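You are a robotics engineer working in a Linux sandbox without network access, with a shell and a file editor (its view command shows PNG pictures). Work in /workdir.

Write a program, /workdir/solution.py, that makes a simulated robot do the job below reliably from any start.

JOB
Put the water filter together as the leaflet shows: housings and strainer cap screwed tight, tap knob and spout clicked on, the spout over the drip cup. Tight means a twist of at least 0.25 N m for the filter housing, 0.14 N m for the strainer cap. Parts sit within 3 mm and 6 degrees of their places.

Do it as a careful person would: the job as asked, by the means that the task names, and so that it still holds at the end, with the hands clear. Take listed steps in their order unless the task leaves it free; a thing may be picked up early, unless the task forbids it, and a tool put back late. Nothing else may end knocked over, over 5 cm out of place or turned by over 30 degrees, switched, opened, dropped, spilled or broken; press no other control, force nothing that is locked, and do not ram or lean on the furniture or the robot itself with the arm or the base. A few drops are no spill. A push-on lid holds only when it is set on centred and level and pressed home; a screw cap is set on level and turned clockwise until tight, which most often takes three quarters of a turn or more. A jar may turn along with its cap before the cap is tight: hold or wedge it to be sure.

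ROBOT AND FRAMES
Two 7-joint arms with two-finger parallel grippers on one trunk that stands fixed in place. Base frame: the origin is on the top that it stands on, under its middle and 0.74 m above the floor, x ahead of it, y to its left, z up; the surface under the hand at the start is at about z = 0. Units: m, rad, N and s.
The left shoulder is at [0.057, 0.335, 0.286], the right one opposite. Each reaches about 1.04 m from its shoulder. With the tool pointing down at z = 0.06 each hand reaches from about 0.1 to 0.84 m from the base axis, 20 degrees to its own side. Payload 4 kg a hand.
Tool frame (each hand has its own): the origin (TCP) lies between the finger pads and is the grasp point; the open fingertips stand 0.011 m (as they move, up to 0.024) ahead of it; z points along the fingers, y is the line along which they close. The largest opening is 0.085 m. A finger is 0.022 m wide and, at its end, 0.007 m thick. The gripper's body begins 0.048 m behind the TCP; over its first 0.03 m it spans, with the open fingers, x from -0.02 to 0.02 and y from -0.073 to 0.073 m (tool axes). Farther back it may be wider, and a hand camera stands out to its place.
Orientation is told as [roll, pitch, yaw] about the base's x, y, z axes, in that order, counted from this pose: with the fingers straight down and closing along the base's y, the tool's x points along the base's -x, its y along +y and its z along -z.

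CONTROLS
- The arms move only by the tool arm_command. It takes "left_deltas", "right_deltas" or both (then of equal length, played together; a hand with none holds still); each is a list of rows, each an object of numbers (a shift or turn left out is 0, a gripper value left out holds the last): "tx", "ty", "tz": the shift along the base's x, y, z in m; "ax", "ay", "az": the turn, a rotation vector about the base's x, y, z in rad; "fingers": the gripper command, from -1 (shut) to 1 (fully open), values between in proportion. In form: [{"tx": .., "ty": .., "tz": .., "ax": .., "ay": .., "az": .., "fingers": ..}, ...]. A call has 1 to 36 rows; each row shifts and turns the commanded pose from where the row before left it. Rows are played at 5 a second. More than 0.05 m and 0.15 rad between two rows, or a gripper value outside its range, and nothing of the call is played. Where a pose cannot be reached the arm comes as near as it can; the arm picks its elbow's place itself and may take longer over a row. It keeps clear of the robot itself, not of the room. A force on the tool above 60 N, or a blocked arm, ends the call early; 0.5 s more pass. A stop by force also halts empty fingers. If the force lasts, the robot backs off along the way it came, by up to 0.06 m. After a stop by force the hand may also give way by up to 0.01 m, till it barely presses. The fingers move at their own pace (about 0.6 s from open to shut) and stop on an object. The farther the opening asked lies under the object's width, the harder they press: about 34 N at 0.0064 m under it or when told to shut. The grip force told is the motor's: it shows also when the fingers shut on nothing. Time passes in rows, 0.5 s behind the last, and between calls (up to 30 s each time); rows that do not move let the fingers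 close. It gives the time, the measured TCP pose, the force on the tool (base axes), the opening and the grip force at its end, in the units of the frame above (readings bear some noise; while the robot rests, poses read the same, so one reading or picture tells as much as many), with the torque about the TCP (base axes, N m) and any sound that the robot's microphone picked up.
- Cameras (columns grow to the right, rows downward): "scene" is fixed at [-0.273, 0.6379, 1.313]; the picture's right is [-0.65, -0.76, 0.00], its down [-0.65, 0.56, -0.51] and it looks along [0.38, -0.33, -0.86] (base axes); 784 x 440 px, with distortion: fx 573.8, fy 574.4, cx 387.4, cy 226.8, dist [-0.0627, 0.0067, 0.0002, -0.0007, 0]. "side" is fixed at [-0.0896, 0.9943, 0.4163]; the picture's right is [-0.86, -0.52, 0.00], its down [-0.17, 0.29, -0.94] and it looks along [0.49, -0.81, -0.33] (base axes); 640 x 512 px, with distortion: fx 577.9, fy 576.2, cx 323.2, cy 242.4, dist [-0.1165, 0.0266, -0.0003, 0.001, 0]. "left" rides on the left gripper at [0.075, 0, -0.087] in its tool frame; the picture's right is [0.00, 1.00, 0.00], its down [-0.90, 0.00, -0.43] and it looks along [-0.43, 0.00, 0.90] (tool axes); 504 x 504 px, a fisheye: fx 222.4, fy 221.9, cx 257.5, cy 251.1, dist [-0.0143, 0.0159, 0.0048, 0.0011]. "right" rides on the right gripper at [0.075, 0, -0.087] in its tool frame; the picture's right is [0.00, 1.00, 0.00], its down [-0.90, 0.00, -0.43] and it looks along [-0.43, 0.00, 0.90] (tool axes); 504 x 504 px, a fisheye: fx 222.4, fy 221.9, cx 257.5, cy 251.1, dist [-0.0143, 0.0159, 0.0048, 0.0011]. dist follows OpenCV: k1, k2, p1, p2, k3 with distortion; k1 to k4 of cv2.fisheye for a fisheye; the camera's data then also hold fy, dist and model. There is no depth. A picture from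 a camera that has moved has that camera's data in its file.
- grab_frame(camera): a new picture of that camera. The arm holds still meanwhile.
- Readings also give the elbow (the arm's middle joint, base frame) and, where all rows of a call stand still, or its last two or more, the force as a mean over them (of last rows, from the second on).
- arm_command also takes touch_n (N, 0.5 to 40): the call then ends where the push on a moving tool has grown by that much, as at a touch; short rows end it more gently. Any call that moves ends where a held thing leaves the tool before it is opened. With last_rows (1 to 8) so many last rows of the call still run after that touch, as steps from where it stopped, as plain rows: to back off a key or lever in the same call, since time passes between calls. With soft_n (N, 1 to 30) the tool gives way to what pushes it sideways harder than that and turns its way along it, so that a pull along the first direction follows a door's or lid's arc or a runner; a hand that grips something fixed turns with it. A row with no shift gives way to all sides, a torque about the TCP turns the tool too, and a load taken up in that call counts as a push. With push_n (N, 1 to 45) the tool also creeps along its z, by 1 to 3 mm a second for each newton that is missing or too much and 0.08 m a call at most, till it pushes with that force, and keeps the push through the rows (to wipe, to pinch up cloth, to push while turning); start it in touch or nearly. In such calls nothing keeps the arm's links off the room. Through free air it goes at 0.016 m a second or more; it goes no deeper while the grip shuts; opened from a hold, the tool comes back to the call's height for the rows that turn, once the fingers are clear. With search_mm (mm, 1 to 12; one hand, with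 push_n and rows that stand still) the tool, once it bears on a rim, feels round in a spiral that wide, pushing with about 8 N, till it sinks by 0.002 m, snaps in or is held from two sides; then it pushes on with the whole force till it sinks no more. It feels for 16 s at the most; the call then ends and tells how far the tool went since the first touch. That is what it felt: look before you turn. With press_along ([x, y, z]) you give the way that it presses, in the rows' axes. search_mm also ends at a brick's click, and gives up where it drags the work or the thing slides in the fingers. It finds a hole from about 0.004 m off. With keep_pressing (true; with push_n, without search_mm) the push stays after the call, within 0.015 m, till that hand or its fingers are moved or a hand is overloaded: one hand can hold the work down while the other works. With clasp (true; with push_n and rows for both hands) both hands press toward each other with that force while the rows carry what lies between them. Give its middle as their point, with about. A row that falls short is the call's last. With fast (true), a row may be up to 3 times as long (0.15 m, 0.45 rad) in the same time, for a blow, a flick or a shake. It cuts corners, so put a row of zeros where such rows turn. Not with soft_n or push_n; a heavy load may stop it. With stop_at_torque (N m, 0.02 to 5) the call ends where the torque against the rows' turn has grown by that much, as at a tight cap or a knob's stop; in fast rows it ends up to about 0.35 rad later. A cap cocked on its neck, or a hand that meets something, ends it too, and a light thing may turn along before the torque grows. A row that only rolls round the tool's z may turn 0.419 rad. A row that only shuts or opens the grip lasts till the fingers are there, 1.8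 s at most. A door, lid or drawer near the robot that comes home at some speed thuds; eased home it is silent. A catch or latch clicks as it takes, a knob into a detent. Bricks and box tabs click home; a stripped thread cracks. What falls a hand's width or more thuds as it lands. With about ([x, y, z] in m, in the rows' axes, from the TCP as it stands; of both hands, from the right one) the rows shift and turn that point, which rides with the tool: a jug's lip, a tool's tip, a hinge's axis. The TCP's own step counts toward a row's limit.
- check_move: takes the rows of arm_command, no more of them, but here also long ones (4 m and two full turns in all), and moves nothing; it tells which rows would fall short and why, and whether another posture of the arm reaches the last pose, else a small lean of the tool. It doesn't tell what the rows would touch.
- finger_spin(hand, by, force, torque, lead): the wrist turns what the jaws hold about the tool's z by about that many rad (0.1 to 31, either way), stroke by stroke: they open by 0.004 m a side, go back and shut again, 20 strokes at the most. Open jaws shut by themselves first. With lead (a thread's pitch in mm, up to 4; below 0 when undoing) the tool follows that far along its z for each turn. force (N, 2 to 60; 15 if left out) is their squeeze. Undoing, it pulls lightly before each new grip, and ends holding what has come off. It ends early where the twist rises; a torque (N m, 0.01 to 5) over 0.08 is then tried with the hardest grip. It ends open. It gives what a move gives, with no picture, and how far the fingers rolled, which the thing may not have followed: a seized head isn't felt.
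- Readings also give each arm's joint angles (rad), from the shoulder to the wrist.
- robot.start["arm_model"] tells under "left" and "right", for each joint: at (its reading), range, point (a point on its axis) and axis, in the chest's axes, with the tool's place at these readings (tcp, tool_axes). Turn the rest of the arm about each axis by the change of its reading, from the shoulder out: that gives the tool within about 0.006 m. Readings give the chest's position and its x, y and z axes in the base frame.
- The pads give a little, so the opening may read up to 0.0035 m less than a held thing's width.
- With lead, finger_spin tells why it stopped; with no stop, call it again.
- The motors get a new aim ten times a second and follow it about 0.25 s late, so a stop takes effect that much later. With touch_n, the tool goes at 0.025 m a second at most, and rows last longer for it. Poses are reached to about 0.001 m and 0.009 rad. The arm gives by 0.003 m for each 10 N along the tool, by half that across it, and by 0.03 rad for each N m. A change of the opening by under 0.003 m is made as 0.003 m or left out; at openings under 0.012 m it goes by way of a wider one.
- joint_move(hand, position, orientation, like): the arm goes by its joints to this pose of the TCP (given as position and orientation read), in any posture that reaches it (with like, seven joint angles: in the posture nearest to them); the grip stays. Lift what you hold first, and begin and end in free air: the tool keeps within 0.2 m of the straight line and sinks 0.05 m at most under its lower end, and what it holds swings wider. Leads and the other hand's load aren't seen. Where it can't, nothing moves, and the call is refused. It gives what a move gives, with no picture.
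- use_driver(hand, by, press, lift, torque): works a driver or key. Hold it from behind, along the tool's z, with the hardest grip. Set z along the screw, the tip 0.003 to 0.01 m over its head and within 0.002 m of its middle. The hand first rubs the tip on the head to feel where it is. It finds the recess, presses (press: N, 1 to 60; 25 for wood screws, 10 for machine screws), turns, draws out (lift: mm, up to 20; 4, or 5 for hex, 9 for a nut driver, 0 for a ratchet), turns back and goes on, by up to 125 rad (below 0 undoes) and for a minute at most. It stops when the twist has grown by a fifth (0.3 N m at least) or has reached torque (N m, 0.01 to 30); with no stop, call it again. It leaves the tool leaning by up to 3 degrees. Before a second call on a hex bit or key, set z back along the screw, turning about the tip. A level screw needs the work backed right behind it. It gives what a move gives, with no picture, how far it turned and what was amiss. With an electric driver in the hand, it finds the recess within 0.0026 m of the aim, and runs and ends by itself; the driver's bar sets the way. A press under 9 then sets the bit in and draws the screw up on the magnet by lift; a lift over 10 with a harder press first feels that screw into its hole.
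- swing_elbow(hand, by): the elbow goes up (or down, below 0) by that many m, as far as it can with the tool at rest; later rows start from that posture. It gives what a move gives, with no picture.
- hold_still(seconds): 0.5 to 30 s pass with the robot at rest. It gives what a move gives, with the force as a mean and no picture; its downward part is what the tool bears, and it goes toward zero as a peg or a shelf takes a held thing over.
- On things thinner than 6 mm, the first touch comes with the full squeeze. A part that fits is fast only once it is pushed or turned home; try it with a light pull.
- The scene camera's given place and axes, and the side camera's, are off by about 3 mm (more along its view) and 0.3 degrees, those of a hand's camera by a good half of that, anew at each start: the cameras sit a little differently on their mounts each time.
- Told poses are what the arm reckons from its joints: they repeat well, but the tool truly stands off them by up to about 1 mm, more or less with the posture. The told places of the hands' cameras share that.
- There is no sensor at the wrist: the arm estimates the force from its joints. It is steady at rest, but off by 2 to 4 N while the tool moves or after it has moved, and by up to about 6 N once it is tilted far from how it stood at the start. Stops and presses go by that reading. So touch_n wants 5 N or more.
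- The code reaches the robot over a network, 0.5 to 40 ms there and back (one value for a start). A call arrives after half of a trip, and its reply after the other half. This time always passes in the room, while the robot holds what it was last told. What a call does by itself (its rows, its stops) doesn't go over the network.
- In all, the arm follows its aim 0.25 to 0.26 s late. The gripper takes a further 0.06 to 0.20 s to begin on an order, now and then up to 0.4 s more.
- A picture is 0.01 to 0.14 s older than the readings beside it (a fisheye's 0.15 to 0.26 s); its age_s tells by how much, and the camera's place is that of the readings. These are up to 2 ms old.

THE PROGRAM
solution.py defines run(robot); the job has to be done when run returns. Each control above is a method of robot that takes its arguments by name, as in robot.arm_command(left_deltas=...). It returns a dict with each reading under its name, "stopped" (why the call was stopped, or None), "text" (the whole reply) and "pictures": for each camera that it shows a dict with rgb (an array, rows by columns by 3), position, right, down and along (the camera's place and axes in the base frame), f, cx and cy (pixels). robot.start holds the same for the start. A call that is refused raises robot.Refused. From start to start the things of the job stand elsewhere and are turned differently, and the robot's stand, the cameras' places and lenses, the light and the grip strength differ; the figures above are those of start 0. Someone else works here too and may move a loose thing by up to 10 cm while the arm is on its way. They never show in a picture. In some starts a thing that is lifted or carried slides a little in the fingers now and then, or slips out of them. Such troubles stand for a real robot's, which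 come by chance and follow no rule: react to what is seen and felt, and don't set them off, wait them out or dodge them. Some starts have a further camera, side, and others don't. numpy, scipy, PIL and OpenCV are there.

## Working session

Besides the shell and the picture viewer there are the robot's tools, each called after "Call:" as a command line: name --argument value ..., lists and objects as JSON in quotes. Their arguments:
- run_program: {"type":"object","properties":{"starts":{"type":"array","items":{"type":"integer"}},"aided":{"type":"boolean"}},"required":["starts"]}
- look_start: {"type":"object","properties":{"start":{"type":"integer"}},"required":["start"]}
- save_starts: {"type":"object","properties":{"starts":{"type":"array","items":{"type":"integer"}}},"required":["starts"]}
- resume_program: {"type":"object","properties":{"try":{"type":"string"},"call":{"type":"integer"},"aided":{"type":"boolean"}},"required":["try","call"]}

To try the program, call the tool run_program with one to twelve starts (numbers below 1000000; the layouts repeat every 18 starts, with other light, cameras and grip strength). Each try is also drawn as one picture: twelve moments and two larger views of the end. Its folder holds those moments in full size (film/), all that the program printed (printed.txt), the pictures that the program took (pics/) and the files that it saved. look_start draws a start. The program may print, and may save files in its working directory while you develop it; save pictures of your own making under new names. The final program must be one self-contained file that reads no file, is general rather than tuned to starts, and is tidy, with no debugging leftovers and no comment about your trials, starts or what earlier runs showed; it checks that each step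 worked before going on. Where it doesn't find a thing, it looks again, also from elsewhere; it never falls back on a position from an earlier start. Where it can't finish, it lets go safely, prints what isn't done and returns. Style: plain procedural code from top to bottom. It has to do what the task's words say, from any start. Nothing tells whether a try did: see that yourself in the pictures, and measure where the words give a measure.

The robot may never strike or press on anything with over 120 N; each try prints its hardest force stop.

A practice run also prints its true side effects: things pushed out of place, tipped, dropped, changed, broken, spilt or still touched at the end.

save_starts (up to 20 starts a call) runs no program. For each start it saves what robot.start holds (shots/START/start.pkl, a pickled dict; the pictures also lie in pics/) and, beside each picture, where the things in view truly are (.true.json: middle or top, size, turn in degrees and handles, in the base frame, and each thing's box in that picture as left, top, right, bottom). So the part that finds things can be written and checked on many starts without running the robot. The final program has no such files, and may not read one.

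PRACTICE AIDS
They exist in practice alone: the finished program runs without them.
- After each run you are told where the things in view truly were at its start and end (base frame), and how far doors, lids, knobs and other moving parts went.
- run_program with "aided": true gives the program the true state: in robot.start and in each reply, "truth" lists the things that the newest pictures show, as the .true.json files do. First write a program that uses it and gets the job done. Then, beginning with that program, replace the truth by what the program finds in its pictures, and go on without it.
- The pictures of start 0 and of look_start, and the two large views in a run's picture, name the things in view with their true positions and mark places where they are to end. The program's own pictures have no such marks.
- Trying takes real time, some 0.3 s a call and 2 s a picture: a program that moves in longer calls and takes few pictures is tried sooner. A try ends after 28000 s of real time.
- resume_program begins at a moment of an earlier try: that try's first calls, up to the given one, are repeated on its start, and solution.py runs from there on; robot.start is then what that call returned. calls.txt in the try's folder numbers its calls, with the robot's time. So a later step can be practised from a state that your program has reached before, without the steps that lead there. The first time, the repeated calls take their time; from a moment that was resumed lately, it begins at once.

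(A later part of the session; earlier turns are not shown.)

View /workdir/dev/a.png

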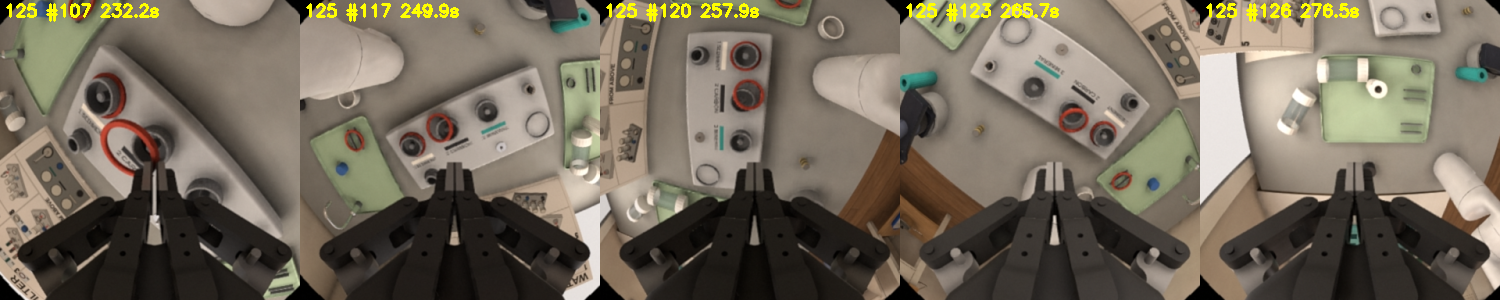

